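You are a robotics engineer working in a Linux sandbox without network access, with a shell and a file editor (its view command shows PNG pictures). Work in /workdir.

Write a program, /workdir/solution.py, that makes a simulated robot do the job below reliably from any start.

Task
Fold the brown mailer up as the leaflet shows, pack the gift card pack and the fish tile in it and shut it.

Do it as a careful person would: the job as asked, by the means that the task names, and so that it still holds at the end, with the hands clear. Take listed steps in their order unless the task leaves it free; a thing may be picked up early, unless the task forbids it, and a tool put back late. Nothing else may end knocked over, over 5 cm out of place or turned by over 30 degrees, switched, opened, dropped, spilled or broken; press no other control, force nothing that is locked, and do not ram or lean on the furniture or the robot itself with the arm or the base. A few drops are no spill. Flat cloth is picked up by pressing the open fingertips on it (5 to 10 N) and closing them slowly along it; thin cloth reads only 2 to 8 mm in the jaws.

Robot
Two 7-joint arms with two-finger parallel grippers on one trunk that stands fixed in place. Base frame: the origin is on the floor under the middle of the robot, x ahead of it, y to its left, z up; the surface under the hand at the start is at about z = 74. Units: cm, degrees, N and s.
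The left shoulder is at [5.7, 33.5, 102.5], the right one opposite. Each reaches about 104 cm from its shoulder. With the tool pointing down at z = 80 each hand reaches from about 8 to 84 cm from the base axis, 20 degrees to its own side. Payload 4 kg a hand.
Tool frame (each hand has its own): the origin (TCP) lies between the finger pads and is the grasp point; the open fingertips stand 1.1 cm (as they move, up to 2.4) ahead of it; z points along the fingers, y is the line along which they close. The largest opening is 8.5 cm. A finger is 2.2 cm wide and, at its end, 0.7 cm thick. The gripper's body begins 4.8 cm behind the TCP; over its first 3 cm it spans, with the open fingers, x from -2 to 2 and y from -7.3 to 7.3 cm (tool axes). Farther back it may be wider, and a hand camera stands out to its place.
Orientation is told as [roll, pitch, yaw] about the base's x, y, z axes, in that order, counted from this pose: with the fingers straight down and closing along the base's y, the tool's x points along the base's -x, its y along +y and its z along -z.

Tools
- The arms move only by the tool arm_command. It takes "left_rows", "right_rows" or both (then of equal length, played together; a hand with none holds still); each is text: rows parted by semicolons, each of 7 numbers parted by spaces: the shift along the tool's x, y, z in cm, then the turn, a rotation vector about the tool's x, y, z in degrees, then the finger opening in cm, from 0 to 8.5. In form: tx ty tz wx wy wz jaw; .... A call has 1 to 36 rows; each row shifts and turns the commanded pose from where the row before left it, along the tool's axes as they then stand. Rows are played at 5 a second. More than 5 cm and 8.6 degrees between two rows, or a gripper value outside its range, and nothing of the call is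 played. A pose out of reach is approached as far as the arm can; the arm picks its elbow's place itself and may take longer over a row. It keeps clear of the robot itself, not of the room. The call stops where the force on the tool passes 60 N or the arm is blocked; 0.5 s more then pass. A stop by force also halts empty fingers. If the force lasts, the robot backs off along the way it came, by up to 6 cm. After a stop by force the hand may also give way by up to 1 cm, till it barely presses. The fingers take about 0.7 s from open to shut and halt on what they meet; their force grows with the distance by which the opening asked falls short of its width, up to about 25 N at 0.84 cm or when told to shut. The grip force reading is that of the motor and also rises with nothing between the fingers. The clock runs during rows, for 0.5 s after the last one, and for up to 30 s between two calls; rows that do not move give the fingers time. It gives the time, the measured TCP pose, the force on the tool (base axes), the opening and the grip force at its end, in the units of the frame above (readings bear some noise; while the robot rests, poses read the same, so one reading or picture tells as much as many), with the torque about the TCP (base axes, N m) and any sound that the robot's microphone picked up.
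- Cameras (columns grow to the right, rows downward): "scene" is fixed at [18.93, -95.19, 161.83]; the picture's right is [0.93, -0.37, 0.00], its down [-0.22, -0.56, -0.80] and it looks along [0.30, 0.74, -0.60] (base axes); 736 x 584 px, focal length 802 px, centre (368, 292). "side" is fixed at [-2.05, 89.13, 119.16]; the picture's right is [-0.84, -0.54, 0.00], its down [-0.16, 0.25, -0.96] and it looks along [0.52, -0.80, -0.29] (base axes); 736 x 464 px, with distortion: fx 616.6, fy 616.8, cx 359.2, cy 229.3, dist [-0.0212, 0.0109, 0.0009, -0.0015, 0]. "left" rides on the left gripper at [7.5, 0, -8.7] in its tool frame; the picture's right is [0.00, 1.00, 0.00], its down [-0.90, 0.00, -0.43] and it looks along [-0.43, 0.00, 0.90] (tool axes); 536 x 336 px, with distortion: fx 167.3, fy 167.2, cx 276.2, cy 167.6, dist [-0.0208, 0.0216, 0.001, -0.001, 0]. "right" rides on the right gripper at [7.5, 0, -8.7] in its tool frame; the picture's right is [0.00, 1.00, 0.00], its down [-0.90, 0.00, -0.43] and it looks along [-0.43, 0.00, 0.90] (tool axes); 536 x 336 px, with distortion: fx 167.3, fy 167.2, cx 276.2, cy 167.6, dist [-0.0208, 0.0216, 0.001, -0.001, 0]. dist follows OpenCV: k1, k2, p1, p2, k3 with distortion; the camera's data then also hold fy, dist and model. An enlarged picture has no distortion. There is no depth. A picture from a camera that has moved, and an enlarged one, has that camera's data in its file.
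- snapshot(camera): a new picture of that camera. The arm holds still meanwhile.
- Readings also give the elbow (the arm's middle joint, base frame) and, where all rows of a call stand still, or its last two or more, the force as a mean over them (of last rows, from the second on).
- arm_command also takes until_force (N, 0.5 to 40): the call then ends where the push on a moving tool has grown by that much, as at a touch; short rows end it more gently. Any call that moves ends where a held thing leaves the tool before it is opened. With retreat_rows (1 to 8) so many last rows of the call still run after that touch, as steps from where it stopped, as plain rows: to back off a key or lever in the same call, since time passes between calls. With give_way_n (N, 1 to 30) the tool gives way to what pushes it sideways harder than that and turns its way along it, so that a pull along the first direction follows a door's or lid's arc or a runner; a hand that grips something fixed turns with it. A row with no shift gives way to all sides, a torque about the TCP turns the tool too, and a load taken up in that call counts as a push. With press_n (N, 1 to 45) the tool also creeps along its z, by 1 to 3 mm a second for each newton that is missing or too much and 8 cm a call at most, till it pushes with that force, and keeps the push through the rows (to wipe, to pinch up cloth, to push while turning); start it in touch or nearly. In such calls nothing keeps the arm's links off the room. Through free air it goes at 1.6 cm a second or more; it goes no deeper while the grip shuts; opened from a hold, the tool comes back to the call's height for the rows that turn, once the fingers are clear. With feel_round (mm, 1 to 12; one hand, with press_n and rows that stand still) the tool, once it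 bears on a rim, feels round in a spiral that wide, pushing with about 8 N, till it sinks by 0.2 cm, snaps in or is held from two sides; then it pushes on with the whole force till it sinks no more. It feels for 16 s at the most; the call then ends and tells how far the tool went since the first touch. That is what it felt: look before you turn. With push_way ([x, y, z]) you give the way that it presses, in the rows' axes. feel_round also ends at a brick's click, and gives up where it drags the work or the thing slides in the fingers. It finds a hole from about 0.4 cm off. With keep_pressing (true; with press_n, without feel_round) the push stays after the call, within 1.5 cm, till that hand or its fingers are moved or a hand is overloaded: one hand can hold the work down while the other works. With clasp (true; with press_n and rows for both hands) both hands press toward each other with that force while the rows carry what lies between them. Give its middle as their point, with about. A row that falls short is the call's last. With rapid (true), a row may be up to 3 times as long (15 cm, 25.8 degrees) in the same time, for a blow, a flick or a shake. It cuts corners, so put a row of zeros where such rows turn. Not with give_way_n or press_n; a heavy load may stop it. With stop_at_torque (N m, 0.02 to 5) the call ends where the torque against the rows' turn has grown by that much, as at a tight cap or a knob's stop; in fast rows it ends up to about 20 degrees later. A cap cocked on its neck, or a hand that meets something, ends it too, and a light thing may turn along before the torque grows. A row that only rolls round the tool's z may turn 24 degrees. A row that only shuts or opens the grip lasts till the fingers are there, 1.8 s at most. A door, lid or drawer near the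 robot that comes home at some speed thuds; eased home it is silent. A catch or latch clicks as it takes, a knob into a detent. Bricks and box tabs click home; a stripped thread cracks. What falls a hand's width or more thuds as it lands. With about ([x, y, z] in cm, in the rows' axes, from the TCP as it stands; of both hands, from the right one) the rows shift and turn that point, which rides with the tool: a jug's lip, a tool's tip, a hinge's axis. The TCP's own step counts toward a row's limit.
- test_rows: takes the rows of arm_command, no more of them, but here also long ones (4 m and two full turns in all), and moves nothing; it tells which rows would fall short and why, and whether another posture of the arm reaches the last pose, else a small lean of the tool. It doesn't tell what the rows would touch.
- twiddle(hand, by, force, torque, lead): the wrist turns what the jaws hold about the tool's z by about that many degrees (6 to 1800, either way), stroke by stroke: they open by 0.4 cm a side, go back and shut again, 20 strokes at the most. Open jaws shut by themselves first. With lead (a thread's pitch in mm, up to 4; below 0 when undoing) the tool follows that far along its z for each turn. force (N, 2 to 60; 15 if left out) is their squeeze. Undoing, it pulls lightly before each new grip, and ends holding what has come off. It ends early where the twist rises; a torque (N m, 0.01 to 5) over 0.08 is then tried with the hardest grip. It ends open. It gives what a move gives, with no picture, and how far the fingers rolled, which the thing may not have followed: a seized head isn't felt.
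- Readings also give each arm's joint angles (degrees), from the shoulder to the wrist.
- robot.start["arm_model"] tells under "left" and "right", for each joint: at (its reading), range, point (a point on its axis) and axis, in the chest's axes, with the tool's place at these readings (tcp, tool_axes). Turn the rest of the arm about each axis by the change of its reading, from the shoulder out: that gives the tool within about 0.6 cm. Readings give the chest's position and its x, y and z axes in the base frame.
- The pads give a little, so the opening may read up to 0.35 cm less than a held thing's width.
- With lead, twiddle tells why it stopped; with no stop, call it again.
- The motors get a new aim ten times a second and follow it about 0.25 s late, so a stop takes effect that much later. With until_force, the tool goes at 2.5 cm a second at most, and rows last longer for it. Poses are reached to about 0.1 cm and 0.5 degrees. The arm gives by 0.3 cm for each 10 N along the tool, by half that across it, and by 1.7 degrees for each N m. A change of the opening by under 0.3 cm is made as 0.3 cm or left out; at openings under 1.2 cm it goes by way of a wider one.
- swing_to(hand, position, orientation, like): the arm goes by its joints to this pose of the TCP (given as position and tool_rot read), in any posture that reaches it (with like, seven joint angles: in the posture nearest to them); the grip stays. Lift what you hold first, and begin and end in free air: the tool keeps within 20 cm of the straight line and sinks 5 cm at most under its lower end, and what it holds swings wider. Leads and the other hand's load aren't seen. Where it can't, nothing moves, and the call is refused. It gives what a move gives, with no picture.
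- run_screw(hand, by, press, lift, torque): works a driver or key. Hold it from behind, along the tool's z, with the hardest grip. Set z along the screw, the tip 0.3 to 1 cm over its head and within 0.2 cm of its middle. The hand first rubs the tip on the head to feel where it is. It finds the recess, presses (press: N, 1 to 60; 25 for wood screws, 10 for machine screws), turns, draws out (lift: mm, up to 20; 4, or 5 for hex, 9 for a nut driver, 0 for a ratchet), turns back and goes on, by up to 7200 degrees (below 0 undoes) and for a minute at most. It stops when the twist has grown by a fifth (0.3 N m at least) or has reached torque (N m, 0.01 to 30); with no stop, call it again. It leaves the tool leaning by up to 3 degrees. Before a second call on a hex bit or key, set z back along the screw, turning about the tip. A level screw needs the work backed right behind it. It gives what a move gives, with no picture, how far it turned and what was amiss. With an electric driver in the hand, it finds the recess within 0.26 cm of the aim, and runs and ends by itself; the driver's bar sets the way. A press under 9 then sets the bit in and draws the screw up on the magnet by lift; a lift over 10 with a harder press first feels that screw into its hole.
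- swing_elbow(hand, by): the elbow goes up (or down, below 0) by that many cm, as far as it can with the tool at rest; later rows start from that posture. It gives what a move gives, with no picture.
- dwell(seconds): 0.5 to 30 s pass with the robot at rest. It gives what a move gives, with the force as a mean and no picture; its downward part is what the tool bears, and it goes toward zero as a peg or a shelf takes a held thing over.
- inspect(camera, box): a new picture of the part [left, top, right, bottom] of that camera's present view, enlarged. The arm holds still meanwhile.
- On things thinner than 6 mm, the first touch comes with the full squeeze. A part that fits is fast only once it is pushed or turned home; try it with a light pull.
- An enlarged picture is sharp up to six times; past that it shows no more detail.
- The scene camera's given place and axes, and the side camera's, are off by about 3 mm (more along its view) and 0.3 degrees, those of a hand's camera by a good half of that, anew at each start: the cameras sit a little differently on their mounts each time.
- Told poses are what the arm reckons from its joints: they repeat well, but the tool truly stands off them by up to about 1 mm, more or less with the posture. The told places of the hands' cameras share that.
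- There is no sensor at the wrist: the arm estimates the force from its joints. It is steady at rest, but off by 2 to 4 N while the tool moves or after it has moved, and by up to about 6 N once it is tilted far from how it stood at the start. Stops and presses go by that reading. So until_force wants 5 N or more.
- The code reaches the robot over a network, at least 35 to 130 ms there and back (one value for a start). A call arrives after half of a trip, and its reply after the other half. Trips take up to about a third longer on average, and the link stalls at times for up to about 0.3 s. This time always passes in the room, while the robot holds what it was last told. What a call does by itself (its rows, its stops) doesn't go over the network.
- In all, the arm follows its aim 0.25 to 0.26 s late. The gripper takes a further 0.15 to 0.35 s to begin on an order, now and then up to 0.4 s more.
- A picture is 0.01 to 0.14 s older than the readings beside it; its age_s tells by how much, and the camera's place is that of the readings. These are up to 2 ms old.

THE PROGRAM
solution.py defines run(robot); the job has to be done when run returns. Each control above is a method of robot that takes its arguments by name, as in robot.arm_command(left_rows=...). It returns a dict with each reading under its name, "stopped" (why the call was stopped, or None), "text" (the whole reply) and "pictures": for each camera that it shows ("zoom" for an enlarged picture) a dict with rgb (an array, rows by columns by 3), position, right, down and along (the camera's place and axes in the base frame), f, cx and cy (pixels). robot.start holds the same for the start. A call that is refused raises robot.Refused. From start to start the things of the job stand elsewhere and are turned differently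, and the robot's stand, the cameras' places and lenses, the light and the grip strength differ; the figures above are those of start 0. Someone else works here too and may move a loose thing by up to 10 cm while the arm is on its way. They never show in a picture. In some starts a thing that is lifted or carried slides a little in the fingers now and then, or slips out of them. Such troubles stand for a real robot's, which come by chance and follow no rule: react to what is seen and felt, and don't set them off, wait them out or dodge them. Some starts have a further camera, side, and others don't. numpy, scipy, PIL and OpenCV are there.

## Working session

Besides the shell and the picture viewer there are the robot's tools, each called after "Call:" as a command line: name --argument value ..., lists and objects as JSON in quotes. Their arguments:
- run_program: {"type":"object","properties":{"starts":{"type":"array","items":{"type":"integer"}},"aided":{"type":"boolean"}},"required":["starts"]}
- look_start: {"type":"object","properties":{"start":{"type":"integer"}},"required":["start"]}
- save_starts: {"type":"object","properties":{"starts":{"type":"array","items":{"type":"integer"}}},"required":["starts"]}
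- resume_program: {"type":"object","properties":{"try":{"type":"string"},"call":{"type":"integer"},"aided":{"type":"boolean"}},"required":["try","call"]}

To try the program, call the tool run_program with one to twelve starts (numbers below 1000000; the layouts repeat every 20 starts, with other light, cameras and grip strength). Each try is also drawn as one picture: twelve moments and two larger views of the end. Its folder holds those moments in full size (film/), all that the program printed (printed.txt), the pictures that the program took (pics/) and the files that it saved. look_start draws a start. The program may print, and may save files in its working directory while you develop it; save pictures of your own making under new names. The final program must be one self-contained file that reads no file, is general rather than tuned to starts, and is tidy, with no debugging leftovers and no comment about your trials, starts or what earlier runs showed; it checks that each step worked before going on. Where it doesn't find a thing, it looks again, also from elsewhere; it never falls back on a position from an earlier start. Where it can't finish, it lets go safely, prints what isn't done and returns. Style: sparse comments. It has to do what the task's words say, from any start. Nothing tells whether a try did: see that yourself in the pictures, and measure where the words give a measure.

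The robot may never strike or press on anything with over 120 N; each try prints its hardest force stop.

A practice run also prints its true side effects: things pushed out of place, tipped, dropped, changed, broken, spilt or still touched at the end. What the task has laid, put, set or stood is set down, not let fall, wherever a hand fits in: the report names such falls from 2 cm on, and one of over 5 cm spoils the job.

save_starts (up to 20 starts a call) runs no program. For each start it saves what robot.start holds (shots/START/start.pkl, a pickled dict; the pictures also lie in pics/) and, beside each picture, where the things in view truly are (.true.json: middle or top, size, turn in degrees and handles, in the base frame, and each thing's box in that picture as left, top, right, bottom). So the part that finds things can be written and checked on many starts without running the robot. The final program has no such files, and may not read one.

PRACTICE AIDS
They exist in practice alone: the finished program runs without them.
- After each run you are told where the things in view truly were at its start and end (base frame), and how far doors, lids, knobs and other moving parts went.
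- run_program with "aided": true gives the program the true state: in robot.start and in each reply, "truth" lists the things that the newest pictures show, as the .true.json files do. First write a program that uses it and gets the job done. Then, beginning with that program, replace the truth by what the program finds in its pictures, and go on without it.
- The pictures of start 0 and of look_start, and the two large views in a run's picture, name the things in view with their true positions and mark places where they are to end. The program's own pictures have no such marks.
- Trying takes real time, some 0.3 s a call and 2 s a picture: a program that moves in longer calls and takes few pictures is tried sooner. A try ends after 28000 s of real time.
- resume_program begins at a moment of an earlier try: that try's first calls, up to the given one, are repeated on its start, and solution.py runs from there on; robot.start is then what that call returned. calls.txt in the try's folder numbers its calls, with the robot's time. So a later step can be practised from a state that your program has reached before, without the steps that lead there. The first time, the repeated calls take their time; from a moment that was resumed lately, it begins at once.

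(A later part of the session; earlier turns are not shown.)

```bash
cd /workdir; cat src/b_see.py
```

```text
def slab(outline, thickness):
    return np.array([(u, v, z, 1) for z in (0, thickness) for u, v in outline], float)


def mailer_panels():
    """name: (parent, point on the crease, way from the crease into the panel, corners), as it lies flat."""
    def both(*half):
        return [*half, *((-u, v) for u, v in half)]

    panels = {
        'base': (None, None, None, both((9.83, -6.15), (9.83, 6.15))),
        'front': ('base', (0, -6.15), (0, -1), both((9.5, -6.15), (9.5, -12.2))),
        'back': ('base', (0, 6.15), (0, 1), both((9.5, 6.15), (9.5, 12.23))),
        'lid': ('back', (0, 12.23), (0, 1), both((8.7, 12.23), (8.7, 24.2))),
        'tuck': ('lid', (0, 24.2), (0, 1), both((8.25, 24.2), (8.25, 27.3), (7.9, 28.5), (7.1, 29.3), (5.95, 29.6))),
    }
    for s in (-1, 1):
        def put(name, parent, crease, outline):
            panels[name, s] = (parent, (s * crease, 0), (s, 0), [(s * u, v) for u, v in outline])

        def band(u0, u1, v0, v1):
            return [(u0, -v0), (u0, v0), (u1, -v1), (u1, v1)]

        ear = [(9.5, 6.4), (15.2, 6.4), (15.2, 10.4), (12.7, 11.8), (9.5, 12.0)]
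        put('front ear', 'front', 9.5, [(u, -v) for u, v in ear])
        put('back ear', 'back', 9.5, ear)
        put('outer', 'base', 9.83, band(9.83, 15.94, 6.27, 6.27))
        put('ridge', ('outer', s), 15.94, band(15.94, 16.62, 6.27, 6.27))
        put('inner', ('ridge', s), 16.62, band(16.62, 22.55, 5.85, 5.55))
        put('wing', 'lid', 8.7, [(8.7, 12.3), (10.7, 12.9), (12.35, 14.1), (13.45, 15.7), (13.85, 17.5),
                                 (13.85, 21.6), (8.7, 23.3)])
    return {name: (*rest, slab(outline, 0.3)) for name, (*rest, outline) in panels.items()}


PANELS = mailer_panels()
HINGES = [name for name in PANELS if name != 'base']
ITEMS = {'gift card pack': (5.5, 8.8, 1.6), 'fish tile': (5.4, 6.8, 1.6)}


class Thing:
    """A shape with its state: x, y, yaw, the height z that it stands at, and any hinge angles."""

    def __init__(self, name, **state):
        self.name = name
        self.state = state

    def __getitem__(self, key):
        return self.state[key]

    def frame(self, state=None):
        state = state or self.state
        return Frame(state['x'], state['y'], state['yaw'], state['z'])

    def put(self, frame):
        self.state.update(x=frame.x, y=frame.y, yaw=frame.yaw)

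    def parts(self, state=None):
        """Corners of its convex parts in the base frame."""
        state = state or self.state
        frame = self.frame(state)
        root = np.column_stack([frame.rot, frame.origin])
        if self.name in ITEMS:
            w, l, h = ITEMS[self.name]
            return [slab([(a * w / 2, b * l / 2) for a in (-1, 1) for b in (-1, 1)], h) @ root.T]
        placed, parts = {}, []
        for name, (parent, crease, way, corners) in PANELS.items():
            place = placed.get(parent, root)
            if parent and state[name]:
                (c, s), (a, b), pivot = cs(state[name]), way, vec(*crease, 0.15)
                fold = np.eye(4)
                fold[:3, :3] = [[c * a * a + b * b, 0, -s * a], [0, c * b * b + a * a, -s * b], [s * a, s * b, c]]
                fold[:3, 3] = pivot - fold[:3, :3] @ pivot
                place = place @ fold
            placed[name] = place
            parts.append(corners @ place.T)
        return parts

    def corners(self, state=None):
        return np.vstack(self.parts(state))


class Camera:
    def __init__(self, place, rot, f, centre):
        self.place, self.rot, self.f, self.centre = place, rot, f, centre

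    def project(self, points):
        d = (points - self.place) @ self.rot.T
        return d[..., :2] / np.maximum(d[..., 2:], 0.5) * self.f + self.centre

    def shrunk(self, by):
        return Camera(self.place, self.rot, self.f / by, (self.centre + 0.5) / by - 0.5)

    def silhouette(self, parts, shape):
        mask = np.zeros(shape, np.uint8)
        points = (self.project(np.vstack(parts)) * 16).astype(np.int32)
        at = 0
        for part in parts:
            cv2.fillConvexPoly(mask, cv2.convexHull(points[at:at + len(part)]), 1, shift=4)
            at += len(part)
        return mask


class View(Camera):
    """A picture with its pixels sorted by colour, judged against the table's green in the same picture."""

    def __init__(self, picture, height):
        rot = np.array([picture[k] for k in ('right', 'down', 'along')])
        super().__init__(np.array(picture['position']), rot, picture['f'], vec(picture['cx'], picture['cy']) - 0.5)
        rgb = cv2.GaussianBlur(picture['rgb'].astype(np.float32), (0, 0), 0.8) + 4
        self.shape = rgb.shape[:2]
        light = rgb[..., 1]
        red, blue = np.log(rgb[..., 0] / light), np.log(rgb[..., 2] / light)
        greenish = (red < -0.09) & (blue < 0) & (light > 35)
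        if greenish.sum() > 2000:
            red0, blue0, light0 = (np.median(c[greenish]) for c in (red, blue, light))
        else:
            red0, blue0, light0 = -0.24, -0.21, 90
        red, blue, light = red - red0, blue - blue0, light / light0
        warm, off = 0.96 * red - 0.28 * blue, 0.28 * red + 0.96 * blue
        self.green = (warm < 0.17) & (np.abs(off) < 0.14) & (light > 0.25) & (light < 1.9)
        self.brown = (warm > 0.23) & (off < 0.14) & (off > -0.7) & (light > 0.42)
        # Blur spreads the bright card's hue over the table, so their border is drawn at half brightness.
        near = np.ones((7, 7), np.uint8)
        bright, dark = cv2.dilate(rgb[..., 0], near), cv2.erode(rgb[..., 0], near)
        border = (cv2.dilate(self.green.view(np.uint8), near) & cv2.dilate(self.brown.view(np.uint8), near)) > 0
        border &= (bright > 1.8 * dark) & (light > 0.42) & (off < 0.14) & (2 * rgb[..., 0] < bright + dark)
        self.green |= border
        self.brown &= ~border
        self.white = (off > 0.15) & (off < 0.45) & (np.abs(warm - 0.18) < 0.16) & (light > 1.3)
        self.marks = {'gift card pack': (red > 0.85) & (red + blue > 0.5) & (light > 0.3),
                      'fish tile': (blue - red > 0.35) & (blue > 0.4) & (light > 0.25)}
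        self.brown &= ~self.marks['gift card pack']
        self.lit = light > 1.2
        self.ground = self.on_plane(height)

    def on_plane(self, height):
        """Where the ray of each pixel meets a level plane, as x and y."""
        rows, cols = np.indices(self.shape, np.float32)
        rays = np.dstack([(cols - self.centre[0]) / self.f, (rows - self.centre[1]) / self.f, np.ones(self.shape)]) @ self.rot
        return self.place[:2] + rays[..., :2] * ((self.place[2] - height) / np.maximum(-rays[..., 2:], 1e-3))

    def evidence(self, name, table):
        """Above 0 where a pixel shows that thing, below 0 where it shows what lies behind."""
        over = table.at(table.open, self.ground)
        if name in ITEMS:
            telling = self.lit & ~self.green & ~self.brown | self.marks[name]
            return (over * (telling + 0.4 * self.brown) - self.green).astype(np.float32)
        behind = ~over & (self.ground[..., 0] > table.foot - 2)
        return (self.brown * (over + 0.3 * behind) - self.green - (self.white & behind)).astype(np.float32)


class Table:
    """A map of the table top, half a centimetre to the cell."""
    LOW, CELLS = vec(5, -90), (220, 360)

    def __init__(self, views, z):
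        self.z = z
        self.points = np.dstack([*(np.indices(self.CELLS) / 2 + self.LOW[:, None, None]), np.full(self.CELLS, z)])
        green = self.gather(views, [v.green for v in views]) > 0
        patches = self.patches(self.opened(green, 15) & (self.points[..., 0] < 92))
        self.top = self.hull(np.any([green & False, *(p for p in patches if self.points[p][:, 0].min() < 55)], axis=0))
        if self.top.sum() < 8000:
            raise Trouble('the table is not in view')
        self.edge = np.percentile(self.points[self.top][:, 0], 0.2)
        paper = self.opened((self.gather(views, [v.white for v in views]) > 0) & ~green & self.top, 5)
        sheets = self.patches(paper & (self.points[..., 0] > self.edge + 30), 300)
        self.leaflet = self.hull(sheets[0]) if sheets else paper & False
        self.foot = self.points[self.leaflet][:, 0].min() if self.leaflet.any() else self.edge + 48
        self.open = (self.room(self.top) > 0.7) & (self.room(~self.leaflet) > 1.2)
        beyond = self.leaflet.any(0) & (self.points[..., 0] > self.foot - 1)
        self.open &= ~beyond

    def gather(self, views, masks, z=0.0):
        """In how many of the pictures each cell, seen z above the table, lies in the mask."""
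        count = np.zeros(self.CELLS, int)
        for view, mask in zip(views, masks):
            at = view.project(self.points + Z * z).astype(np.float32)
            count += cv2.remap(mask.astype(np.uint8), at[..., 0], at[..., 1], cv2.INTER_NEAREST)
        return count

    def at(self, layer, points):
        cells = np.rint((np.asarray(points)[..., :2] - self.LOW) * 2).astype(int)
        return layer[np.clip(cells[..., 0], 0, self.CELLS[0] - 1), np.clip(cells[..., 1], 0, self.CELLS[1] - 1)]

    def cover(self, parts):
        mask = np.zeros(self.CELLS, np.uint8)
        for part in parts:
            cells = np.rint((np.asarray(part)[:, 1::-1] - self.LOW[::-1]) * 2).astype(np.int32)
            cv2.fillConvexPoly(mask, cv2.convexHull(cells), 1)
        return mask > 0

    def hull(self, mask):
        return self.cover([self.points[mask]]) if mask.any() else mask

    @staticmethod
    def room(mask):
        """Distance from each cell to the nearest one outside the mask."""
        return cv2.distanceTransform(mask.astype(np.uint8), cv2.DIST_L2, 5) / 2

    @staticmethod
    def opened(mask, size):
        return cv2.morphologyEx(mask.astype(np.uint8), cv2.MORPH_OPEN, np.ones((size, size), np.uint8)) > 0

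    @staticmethod
    def patches(mask, least=1):
        """The largest connected parts of a mask, by falling size."""
        _, labels, stats, _ = cv2.connectedComponentsWithStats(mask.astype(np.uint8))
        areas = stats[1:, cv2.CC_STAT_AREA]
        return [labels == i + 1 for i in np.argsort(-areas)[:5] if areas[i] >= least]


class Fit:
    """Fits the outline of a thing to pictures."""

    def __init__(self, thing, views, table, free=None):
        self.thing, self.views, self.table = thing, views, table
        self.free = free or {}
        self.expected = dict(thing.state)
        self.fine = [(view, view.evidence(thing.name, table)) for view in views]
        self.coarse = [(view.shrunk(3), cv2.resize(e, None, fx=1 / 3, fy=1 / 3, interpolation=cv2.INTER_AREA))
                       for view, e in self.fine]

    def score(self, state, layers):
        """Area in square cm on which outline and pictures agree, less a little for unexpected angles."""
        parts = self.thing.parts(state)
        total = 0.0
        for camera, evidence in layers:
            pixel = np.linalg.norm(camera.place - parts[0].mean(0)) / camera.f
            total += cv2.sumElems(cv2.copyTo(evidence, camera.silhouette(parts, evidence.shape)))[0] * pixel ** 2
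        return total - 0.02 * sum(abs(state[k] - self.expected[k]) for k in self.free)

    def climb(self, state, layers, sizes):
        moves = [{'x': 1}, {'y': 1}, {'yaw': 12 if self.thing.name in ITEMS else 3.5}, *({k: 8} for k in self.free)]
        moves += [{'x': a, 'y': b, 'yaw': c} for a, b, c in ((1, 1, 0), (1, -1, 0), (0, 1, 4), (0, 1, -4))]
        moves += [move for move in ({'back': 8, 'lid': -12, 'tuck': 4}, {'lid': 4, 'tuck': -12}) if set(move) <= set(self.free)]
        best = self.score(state, layers)
        for size in sizes:
            for _ in range(12):
                before = best
                for move in moves:
                    for sign in (size, -size):
                        trial = {**state, **{k: state[k] + sign * d for k, d in move.items()}}
                        if all(self.free[k][0] <= trial[k] <= self.free[k][1] for k in move if k in self.free):
                            score = self.score(trial, layers)
                            if score > best:
                                state, best = trial, score
                                break
                if best == before:
                    break
        return best, state

    def refine(self, state):
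        state = self.climb(state, self.coarse, (1.5, 0.6))[1]
        for key, (low, high) in self.free.items():
            trials = [state, *({**state, key: angle} for angle in np.arange(low, high + 1, 10))]
            state = max(trials, key=lambda trial: self.score(trial, self.coarse))
        state = self.climb(state, self.coarse, (1.0, 0.4))[1]
        return self.climb(state, self.fine, (0.3, 0.12, 0.05))[1]

    def search(self):
        """States to start from, wherever on the table the thing lies."""
        thing, table = self.thing, self.table
        if thing.name in ITEMS:
            seen = table.gather(self.views, [v.marks[thing.name] for v in self.views], 1.6) > 0
            blobs, span = table.patches(seen & table.open, 8), 180
        else:
            seen = table.gather(self.views, [v.brown for v in self.views]) > 0
            blobs, span = table.patches(table.opened(seen & table.open, 7), 400), 360
        for blob in blobs:
            middle = table.points[blob].mean(0)
            trials = []
            for yaw in range(0, span, 12):
                state = {**thing.state, 'x': 50.0, 'y': 0.0, 'yaw': float(wrap(yaw))}
                shift = middle - table.points[table.cover(thing.parts(state))].mean(0)
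                state.update(x=50 + shift[0], y=shift[1])
                trials.append((self.score(state, self.coarse), state))
            trials.sort(key=lambda trial: -trial[0])
            yield max((self.climb(state, self.coarse, (2, 0.8)) for _, state in trials[:5]), key=lambda t: t[0])[1]

    def misfit(self, state):
        """Share of the pixels along the outline that speak against it; 1 if too few of them tell anything."""
        parts = self.thing.parts(state)
        inside, outside = [], []
        for view, evidence in self.fine:
            pixel = np.linalg.norm(view.place - parts[0].mean(0)) / view.f
            mask = view.silhouette(parts, view.shape)
            for band, side, sign in ((inside, mask, 1), (outside, 1 - mask, -1)):
                depth = cv2.distanceTransform(side, cv2.DIST_L2, 3) * pixel
                band.append(sign * evidence[(depth > 0.3 + 1.5 * pixel) & (depth < 0.9 + 2.5 * pixel)])
        bands = [np.concatenate(band) for band in (inside, outside)]
        if any((band > 0.5).sum() <= 0.2 * band.size for band in bands):
            return 1.0
        told = np.concatenate(bands)
        return (told < -0.5).sum() / (np.abs(told) > 0.5).sum()
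```

```bash
cd /workdir; sed -n 1,400p src/c_job.py
```

```text
SURVEYS = [(42, 22, 38), (54, 26, 36), (36, 16, 42)]
FOLD, WALL, LID = (0, 130), (60, 100), (-70, 100)
PITCH = -15


def locked_angles(s):
    return {('outer', s): 89.6, ('ridge', s): 88, ('inner', s): 91, ('front ear', s): 89.5, ('back ear', s): 89.5, 'front': 89.5, 'back': 90}


class Job:
    def __init__(self, robot):
        self.robot = robot
        self.arms = Arms(robot)
        self.go = self.arms.go
        self.z = 74.0
        self.table = None
        self.box = Thing('mailer', x=45.0, y=0.0, yaw=-90.0, z=self.z)
        self.box.state.update(dict.fromkeys(HINGES, 0.0))
        self.items = {name: Thing(name, x=45.0, y=0.0, yaw=0.0, z=self.z) for name in ITEMS}
        self.slots = {}
        self.locked = set()
        self.doubted = None
        self.mounts = {}
        for hand in HANDS:
            picture, (place, rot) = robot.start['pictures'][hand], self.arms.pose(hand)
            self.mounts[hand] = ((np.array(picture['position']) - place) @ rot,
                                 np.array([picture[k] for k in ('right', 'down', 'along')]) @ rot,
                                 picture['f'], vec(picture['cx'], picture['cy']), vec(*picture['rgb'].shape[1::-1]))

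    # Seeing

    def view(self, hand, points=None):
        """A picture by a hand's camera, enlarged around the points."""
        offset, turn, f, centre, size = self.mounts[hand]
        low, high = vec(0, 0), size
        if points is not None:
            place, rot = self.arms.pose(hand)
            at = Camera(place + rot @ offset, turn @ rot.T, f, centre).project(points)
            at = np.clip(at, 0, size)
            half = size / 2 * np.clip(((np.ptp(at, axis=0) + 50) / size).max(), 0.25, 1)
            middle = np.clip((at.min(0) + at.max(0)) / 2, half, size - half)
            low, high = middle - half, middle + half
        reply = self.robot.inspect(camera=hand, box=[int(round(n)) for n in (*low, *high)])
        return View(reply['pictures']['zoom'], self.z)

    def hover(self, x, y, apart, height):
        """Takes the hands, pointing down, to both sides of a place in free air."""
        arms = self.arms
        ways = {hand: (vec(x, y - SIDE[hand] * apart, self.z + height), DOWN, 0) for hand in HANDS}
        arrived = arms.attempt(ways)
        twisted = [hand for hand in HANDS if not arrived or arms.is_twisted(hand)]
        if twisted:
            arms.attempt({hand: (vec(*arms.tip(hand)[:2], self.z + 38), None, 0) for hand in HANDS})
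            for hand in twisted:
                arms.untwist(hand, vec(44, -SIDE[hand] * 26, self.z + 40))
            self.go(ways, step=4)

    def survey(self, which):
        x, apart, height = SURVEYS[which]
        self.hover(x, 0, apart, height)
        return [self.view(hand) for hand in HANDS]

    def fit(self, thing, views, free=None, search=False):
        """Brings the thing's state up to date, if the pictures bear one out."""
        fit = Fit(thing, views, self.table, free)
        for state in map(fit.refine, chain([thing.state], fit.search() if search else [])):
            if fit.misfit(state) < 0.12:
                thing.state = state
                return True
        return False

    def find(self, thing, free=None):
        for which in range(len(SURVEYS)):
            if self.fit(thing, self.survey(which), free, search=True):
                return
        raise Unfinished('the %s is not to be seen' % thing.name)

    def stand_by(self):
        self.hover(np.clip(self.box['x'] + 4, 40, 56), np.clip(self.box['y'], -12, 12), 20, 28)

    def look(self, free=None):
        """Measures the mailer's place and, unless a side's lock fixes them, the hinges in `free`."""
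        free = {hinge: span for hinge, span in (free or {}).items() if not any(hinge in locked_angles(s) for s in self.locked)}
        for _ in range(2):
            before = self.box.frame()
            self.stand_by()
            if not self.fit(self.box, [self.view(hand, self.box.corners()) for hand in HANDS], free):
                self.find(self.box, free)
            if self.box.frame().near(before, 3, 10):
                return

    def is_in_place(self, which=HANDS):
        """A last look from close by. A doubt is not raised twice about the same place."""
        f = self.box.frame()
        if self.doubted and f.near(self.doubted, 0.5, 2):
            return True
        if Fit(self.box, [self.view(hand, self.box.corners()) for hand in which], self.table).misfit(self.box.state) < 0.2:
            return True
        self.doubted = f
        return False

    def confirm(self):
        if not self.is_in_place():
            raise Trouble('the mailer seems to have been moved')

    def start(self):
        views = self.survey(0) + self.survey(1)
        self.table = Table(views, self.z)
        for thing in (self.box, *self.items.values()):
            if not self.fit(thing, views, search=True):
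                self.find(thing)
        self.feel_table()
        self.table = Table(views, self.z)

    def feel_table(self):
        table = self.table
        things = [thing.corners() for thing in (self.box, *self.items.values())]
        room = table.room(table.open & ~table.cover(things))
        reach = np.linalg.norm(table.points - vec(48, -22, self.z), axis=2)
        spot = table.points.reshape(-1, 3)[np.argmax(np.minimum(room, 7) - 0.1 * reach)]
        hand = 'right' if spot[1] < 10 else 'left'
        self.go({hand: [(spot + Z * 20, DOWN, 0), (spot + Z * 2, DOWN, 0)]}, step=4)
        if not self.go({hand: (spot - Z * 2, DOWN, 0)}, step=0.15, may_stop=True, until_force=6):
            raise Unfinished('the table is not at the height expected')
        self.z = self.arms.tip(hand)[2]
        self.go({hand: (spot + Z * 28, DOWN, 0)}, step=4)
        for thing in (self.box, *self.items.values()):
            thing.state['z'] = self.z

    # Where the mailer lies for each part of the work

    def laid_out(self, y=2, yaw=-90):
        """Midway between the robot and the leaflet."""
        reach = self.flat_at(Frame(0, y, yaw, self.z))[:, 0]
        return Frame(min(max(self.table.edge + 21.5, 18 - reach.min()), self.table.foot - 1.6 - reach.max()), y, yaw, self.z)

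    def drawn_in(self):
        return Frame(np.clip(39, self.table.edge + 8, self.table.edge + 12), -6, -100, self.z)

    def middle(self):
        return Frame(max(42.5, self.table.edge + 12), 0, -90, self.z)

    def flat_at(self, frame):
        return self.box.corners({**self.box.state, **dict.fromkeys(HINGES, 0), 'x': frame.x, 'y': frame.y, 'yaw': frame.yaw})

    def route(self):
        """Frames that take the flat blank to where it is laid out, clear of the leaflet."""
        first, last = self.box.frame(), self.laid_out()
        turn = int(abs(wrap(last.yaw - first.yaw)) / 4) + 2
        turning = [self.laid_out(f.y, f.yaw) for f in (first.toward(last, share) for share in np.linspace(0, 1, turn))]
        slide = int(abs(turning[0].x - first.x))
        return [first.toward(turning[0], i / (slide + 1)) for i in range(slide + 1)] + turning

    # The two things to be packed

    def in_the_way(self):
        drawn, middle = self.drawn_in(), self.middle()
        zones = [self.flat_at(f) for f in (*self.route(), drawn)]
        zones.append([drawn(u, v, 0) for u in (0, 25) for v in (4, 20)])
        zones.append([middle(u, v, 0) for u in (-26, 26) for v in (-10, 10)])
        return self.table.cover(zones)

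    def hand_for(self, item):
        return 'left' if item['y'] > self.box['y'] else 'right'

    def grip_yaw(self, item):
        """Of the two ways to grip a thing across its width, the one within the wrist's range."""
        hand = self.hand_for(item)
        x, y, _ = item.frame().origin - SHOULDER[hand]
        middle = np.degrees(np.arctan2(y, x)) - SIDE[hand] * 68
        return middle + wrap(item['yaw'] + 90 - middle, 180)

    def is_clear(self, item):
        return self.table.at(self.table.room(~self.in_the_way()), item.corners()).min() > 1

    def leeway(self, item, pitch):
        """How much room the arm's reach, the mailer and the leaflet leave for a grip at this pitch."""
        f, rot = self.box.frame(), rpy(0, pitch, self.grip_yaw(item))
        reach = wrist_range(self.hand_for(item), item.frame()(0, 0, 3), rot)
        bulges, mailer = item.frame().origin + BULGES @ rot.T, f.local(self.box.corners())
        gaps = np.linalg.norm(f.local(bulges) - np.clip(f.local(bulges), mailer.min(0), mailer.max(0)), axis=1)
        return min(reach - 29, 70.5 - reach, gaps.min() - 2.5, self.table.at(self.table.room(~self.table.leaflet), bulges[:3]).min() - 1)

    def take_up(self, item, pitches):
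        """Grips a thing across its width and lifts it just off the table. Returns the hand, its pitch and its yaw."""
        arms = self.arms
        for _ in range(4):
            f, hand, yaw = item.frame(), self.hand_for(item), self.grip_yaw(item)
            pitch = max(pitches, key=lambda p: min(self.leeway(item, p), 0.5))
            rot, halfway = rpy(0, pitch, yaw), vec(*(arms.tip(hand) + f.origin)[:2] / 2, self.z + 26)
            self.go({hand: [(within_reach(hand, tip, r), r, 7.4)
                            for tip, r in ((halfway, rpy(0, 0, yaw / 2)), (f(0, 0, 16), rot), (f(0, 0, 6), rot))]}, step=4)
            if self.fit(item, [self.view(hand, item.corners())]) and item.frame().near(f, 1.5, 12):
                f = item.frame()
                yaw += wrap(f.yaw + 90 - yaw, 180)
                rot = rpy(0, pitch, yaw)
                self.go({hand: (f(0, 0, 2.8), rot, 7.4)}, step=1.2)
                blocked = self.go({hand: (f(0, 0, 0.7), rot, 7.4)}, step=0.5, may_stop=True, until_force=7)
                if not blocked and self.fit(item, [self.view(hand, item.corners())]) and item.frame().near(f, 0.8, 8):
                    arms.jaws(hand, ITEMS[item.name][0] + 0.3)
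                    arms.jaws(hand, ITEMS[item.name][0] - 0.9)
                    self.carry(hand, item, (f(0, 0, 1.8), rot, None), 0.6)
                    return hand, pitch, yaw
            self.go({hand: (within_reach(hand, f(0, 0, 12), rot), rot, 7.4)}, step=3)
            self.look_at(item, hand)
        raise Trouble('the %s does not lie still' % item.name)

    def carry(self, hand, item, way, step=2.5):
        if self.go({hand: way}, step=step, may_stop=True) or abs(self.arms.opening(hand) - ITEMS[item.name][0]) > 0.5:
            raise Trouble('the %s is not in the fingers' % item.name)

    def under(self, hand):
        closing = self.arms.pose(hand)[1][:, 1]
        return Frame(*self.arms.tip(hand)[:2], np.degrees(np.arctan2(closing[1], closing[0])), self.z)

    def held_at(self, hand, item):
        """Measures a thing that is held just above the table. Returns its frame, or None."""
        held = Thing(item.name, z=self.z + 1.1)
        held.put(self.under(hand))
        return held.frame() if self.fit(held, [self.view(hand, held.corners())]) else None

    def set_down(self, hand, item):
        item.put(self.under(hand))
        self.go({hand: (item.frame()(0, 0, 0.7), None, None)}, step=0.4, may_stop=True, until_force=8)
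        self.arms.jaws(hand, 7.4)
        self.go({hand: (item.frame()(0, 0, 12), None, 7.4)}, step=3)

    def park(self, item):
        hand, pitch, _ = self.take_up(item, (0, 20, -20))
        table, rot = self.table, rpy(0, pitch, -SIDE[hand] * 30)
        others = [other.corners() for other in self.items.values() if other is not item]
        reach = [np.linalg.norm(table.points - 33.4 * r[:, 2] - SHOULDER[hand], axis=2) for r in (rot, rpy(0, PITCH, -SIDE[hand] * 30))]
        room = np.minimum.reduce([table.room(~self.in_the_way()) - 5.5, table.room(table.top) - 5, table.room(~table.leaflet) - 9,
                                  table.room(~table.cover(others)) - 7, np.minimum(*reach) - 30.5, 66 - np.maximum(*reach)])
        way = np.linalg.norm(table.points - item.frame().origin, axis=2)
        spot = table.points.reshape(-1, 3)[np.argmax(np.minimum(room, 1) * 20 - way)]
        self.carry(hand, item, (spot + Z * 1.8, rot, None))
        self.set_down(hand, item)

    def look_at(self, item, hand):
        found = self.fit(item, [self.view(hand)], search=True)
        self.go({hand: (within_reach(hand, vec(*self.arms.tip(hand)[:2], self.z + 26), DOWN), None, None)}, step=4)
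        if not found:
            self.find(item)

    def pack(self, item):
        self.set_aside(item, lambda: self.leeway(item, PITCH) > 0)
        hand, _, yaw = self.take_up(item, (PITCH,))
        f, s = self.box.frame(), SIDE[hand]
        slot = -s if s in self.slots.values() else s
        u, v, _ = f.local(item.frame().origin)
        level = rpy(0, PITCH, f.yaw + 90)
        rot, beside = turned(f.V * -slot * 10) @ level, (f(s * 21, -1, 1.8), level, None)
        self.carry(hand, item, [(f(s * max(s * u, 26), v - np.clip(v - 10, 0, 4), 1.8), None, None),
                                (f(s * max((s * u + 21) / 2, 26), max(v / 2, 1), 1.8), rpy(0, PITCH, yaw / 2), None), beside])
        held = self.held_at(hand, item)
        slid = f.local(held.origin)[1] + 1 if held else 9
        if abs(slid) > 1.5 or not self.is_in_place([hands(s)[1]]):
            self.set_down(hand, item)
            raise Trouble('the %s or the mailer has shifted' % item.name)
        over = [(f(s * 17, -1, 8.5), rot, None), (f(slot * 2, -0.4 - slid, 8.8), rot, None)]
        self.carry(hand, item, [*over, (f(slot * 2.4, -slid, 7.5), rot, None)])
        if self.go({hand: [(f(slot * 3.7, -slid, z), rot, None) for z in (2.6, 1.57)]}, step=0.5, may_stop=True, until_force=8):
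            if self.arms.tip(hand)[2] > self.z + 3.8:
                self.carry(hand, item, [*over[::-1], beside])
                self.set_down(hand, item)
                raise Trouble('the %s did not go in' % item.name)
        self.arms.jaws(hand, 6.2)
        self.go({hand: [(f(slot * 2.5, -0.5, 5), rot, 6.2), (f(slot * 2, -3, 14), rot, 6.2), (f(s * 20, -4, 20), DOWN, 0)]})

    def look_inside(self, item):
        """Notes the side of the mailer on which the thing lies in it, or else finds it on the table."""
        self.look()
        f = self.box.frame()
        seen = []
        for hand in HANDS:
            s = SIDE[hand]
            self.go({hand: (f(s * 9, 2, 27), DOWN, 0)}, step=4)
            view = self.view(hand, self.box.corners())
            self.stand_by()
            seen = (view.on_plane(self.z + 1.9)[view.marks[item.name]] - f.origin[:2]) @ f.rot[:2, :2]
            seen = seen[(np.abs(seen) < (9.3, 6.3)).all(1)]
            if len(seen) > 150:
                self.slots[item.name] = 1 if np.median(seen[:, 0]) > 0 else -1
                return
        self.find(item)

    # Folding

    def shove(self):
        """Slides the flat blank between two fingertips set in opposite notches of its outline."""
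        frames, table = self.route(), self.table
        room = table.room(table.top)

        def tip(f, su, sv, gap):
            U, V = f.U * su, f.V * sv
            return f(su * 15.2, sv * 6.27, 0) + U * (girth(DOWN, U) + gap) + V * (girth(DOWN, V) + gap)

        def merit(notches):
            count, apart = 0, 99
            for f in frames:
                tips = {hand: tip(f, *notches[hand], 0.7) for hand in HANDS}
                if tips['left'][1] - tips['right'][1] < -8 or not all(27 < wrist_range(*tip) < 70 for tip in tips.items()):
                    break
                count, apart = count + 1, min(apart, tips['left'][1] - tips['right'][1])
            on_table = count > 1 and all(table.at(room, tip(f, *notches[hand], 0.2)) > 0
                                         for f in frames[:count] for hand in HANDS)
            return on_table, count, apart

        notches = max(({'left': (su, sv), 'right': (-su, -sv)} for su in (-1, 1) for sv in (-1, 1)), key=merit)
        on_table, count, _ = merit(notches)
        if count < 2:
            raise Unfinished('the blank is out of reach')
        first, last, level = frames[0], frames[count - 1], Z * (-0.12 if on_table else 0.08)
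        self.go({hand: [(tip(first, *notches[hand], 1) + Z * z, DOWN, 0) for z in (10, 6)] for hand in HANDS}, step=4)
        self.confirm()
        self.go({hand: [(tip(first, *notches[hand], 1) + z, DOWN, 0) for z in (Z, level)] for hand in HANDS}, step=1)
        self.go({hand: [(tip(f, *notches[hand], 0.25) + level, DOWN, 0) for f in frames[:count]] for hand in HANDS}, step=0.8)
        self.box.put(last)
        self.go({hand: [(tip(last, *notches[hand], 0.8) + z, DOWN, 0) for z in (level, Z * 3, Z * 10)] for hand in HANDS}, step=3)

    def turn_up(self, hand, crease, out, length, closing, jaw=4.5, depth=2.0):
        """Lifts a flat panel by rubbing one fingertip up its free edge, then scoops it upright and pinches it."""
        def at(r, z, lean=7, opening=jaw):
            c, s = cs(lean)
            return pad(crease + out * r + Z * z, axes(-(Z * c + out * s), closing), opening, out)

        self.go({hand: [at(length + 0.9, 6), at(length + 0.9, 1.5)]})
        self.go({hand: at(length + 0.9, -0.15)}, step=0.5)
        self.go({hand: at(length - 1.1, -0.1)}, step=0.25)
        arc = [(length - 1.1 - 0.003 * angle, *cs(angle)) for angle in range(3, 58, 3)]
        self.go({hand: [at(r * c + 0.15 * s, 0.15 + r * s - 0.15 * c) for r, c, s in arc]})
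        self.arms.wait(2)
        self.go({hand: [at(length * 0.75 + 0.5, length * 0.6), at(length + 0.6, 2.5, 10), at(length + 0.6, 0.7, 14)]}, step=1)
        self.go({hand: [at(2.5, 1, 14), at(1, 1.6, 10), at(0.2, depth + 0.1, 0), at(0.3, depth + 0.1, 0, 0.7)]}, step=0.6)
        self.go({hand: (crease + Z * (depth + 0.15), None, None)})
        self.arms.pinch(hand)

    def fold_front(self):
        f = self.box.frame()
        lean = f.lean(-45, 15, -f.U)

        def grip(f, angle, r=2.0, jaw=0):
            c, s = cs(angle)
            return f(2.5, -6.15 - r * c, 0.15 + r * s), f.lean(0, angle - 90, f.V), jaw

        self.go({'left': [(f(-10, 2, 18), lean, 0), (f(0, 2, 8), lean, 0)],
                 'right': [(f(14, -10, 18), f.lean(0, 0, f.V), 4.5), (f(2.5, -11, 8), f.lean(0, 0, f.V), 4.5)]}, step=3)
        self.confirm()
        self.arms.hold_down('left', f(0, 2, 0), lean, 34)
        self.turn_up('right', f(2.5, -6.15, 0), -f.V, 6.05, f.V)
        self.go({'left': [(f(-3, 2, 4), lean, 0), (f(-24, 4, 20), DOWN, 0)]}, step=3)
        goal = self.drawn_in()
        self.go({'right': [grip(f.toward(goal, share), 90) for share in np.linspace(0, 1, 6)]}, step=1.5)
        self.box.put(goal)
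        self.go({'right': [grip(goal, angle) for angle in np.linspace(90, 146, 13)]})
        self.arms.wait(5)
        self.go({'right': [grip(goal, angle) for angle in np.linspace(146, 90, 8)]})
        self.box.state['front'] = 85
        self.go({'right': [grip(goal, 90, 2, 3), grip(goal, 90, 12, 3), (goal(16, -2, 22), DOWN, 0)]})

    def fold_back(self):
        """Raises lid and back wall together by the tuck flap, then creases the back wall from behind."""
        arms, f = self.arms, self.box.frame()
        U, V = f.U, f.V
        on_lid, on_base = f.lean(-25, -32, -U * 0.8 + V * 0.6), f.lean(-10, -27, -U)

        def behind(lean, side=10):
            return f.lean(side, lean, V)

        def flap(angle, r=2.0, jaw=0):
            (c, s), tilt = cs(angle), max(90, angle + 5)
            return f(0, 6.15 + 18.05 * c + r * cs(tilt)[0], 0.15 + 18.05 * s + r * cs(tilt)[1]), behind(90 - tilt, 0), jaw

        def wall(angle):
            c, s = cs(angle)
            return f(0, 6.15 + 4.6 * c, 0.15 + 4.6 * s), behind(48), 0

        self.go({'right': [(f(12, 16, 18), behind(0, 0), 4.5), (f(0, 27, 8), behind(5, 0), 4.5)],
                 'left': [(f(-6, 8, 18), on_lid, 0), (f(0, 14, 8), on_lid, 0)]}, step=3)
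        self.confirm()
        arms.hold_down('left', f(0, 14, 0), on_lid, 34)
        self.turn_up('right', f(0, 24.2, 0), V, 5.4, V)
        self.go({'left': [(f(0, 14, 5), on_lid, 0), (f(0, 6, 12), on_base, 0), (f(0, -0.3, 12), on_base, 0)]})
        arms.hold_down('left', f(0, -0.3, 0), on_base, 34)
        self.go({'right': [flap(angle) for angle in range(5, 106, 5)]})
        arms.wait(3)
        self.go({'right': [flap(angle) for angle in range(100, 62, -5)]})
        self.go({'right': [flap(65, 2, 3), flap(65, 7.5, 3)]})
        self.go({'right': [(f(0, v, z), behind(lean, side), 0) for v, z, lean, side in (
            (22, 25, 0, 10), (24, 20, 10, 20), (23, 9, 20, 25), (19, 7, 30, 25), (15, 6, 38, 20), (11, 4.5, 46, 12), (9, 4, 48, 10))]})
        aim = 140
        self.go({'right': [wall(angle) for angle in np.linspace(70, aim, 13)]})
        for _ in range(5):
            _, v, z = f.local(arms.tip('right'))
            lack = 145 - np.degrees(np.arctan2(z - 0.15, v - 6.15)) - 3.3
            if lack < 1.5:
                break
            aim += min(8, lack * 1.3)
            self.go({'right': wall(aim)}, step=0.3)
```

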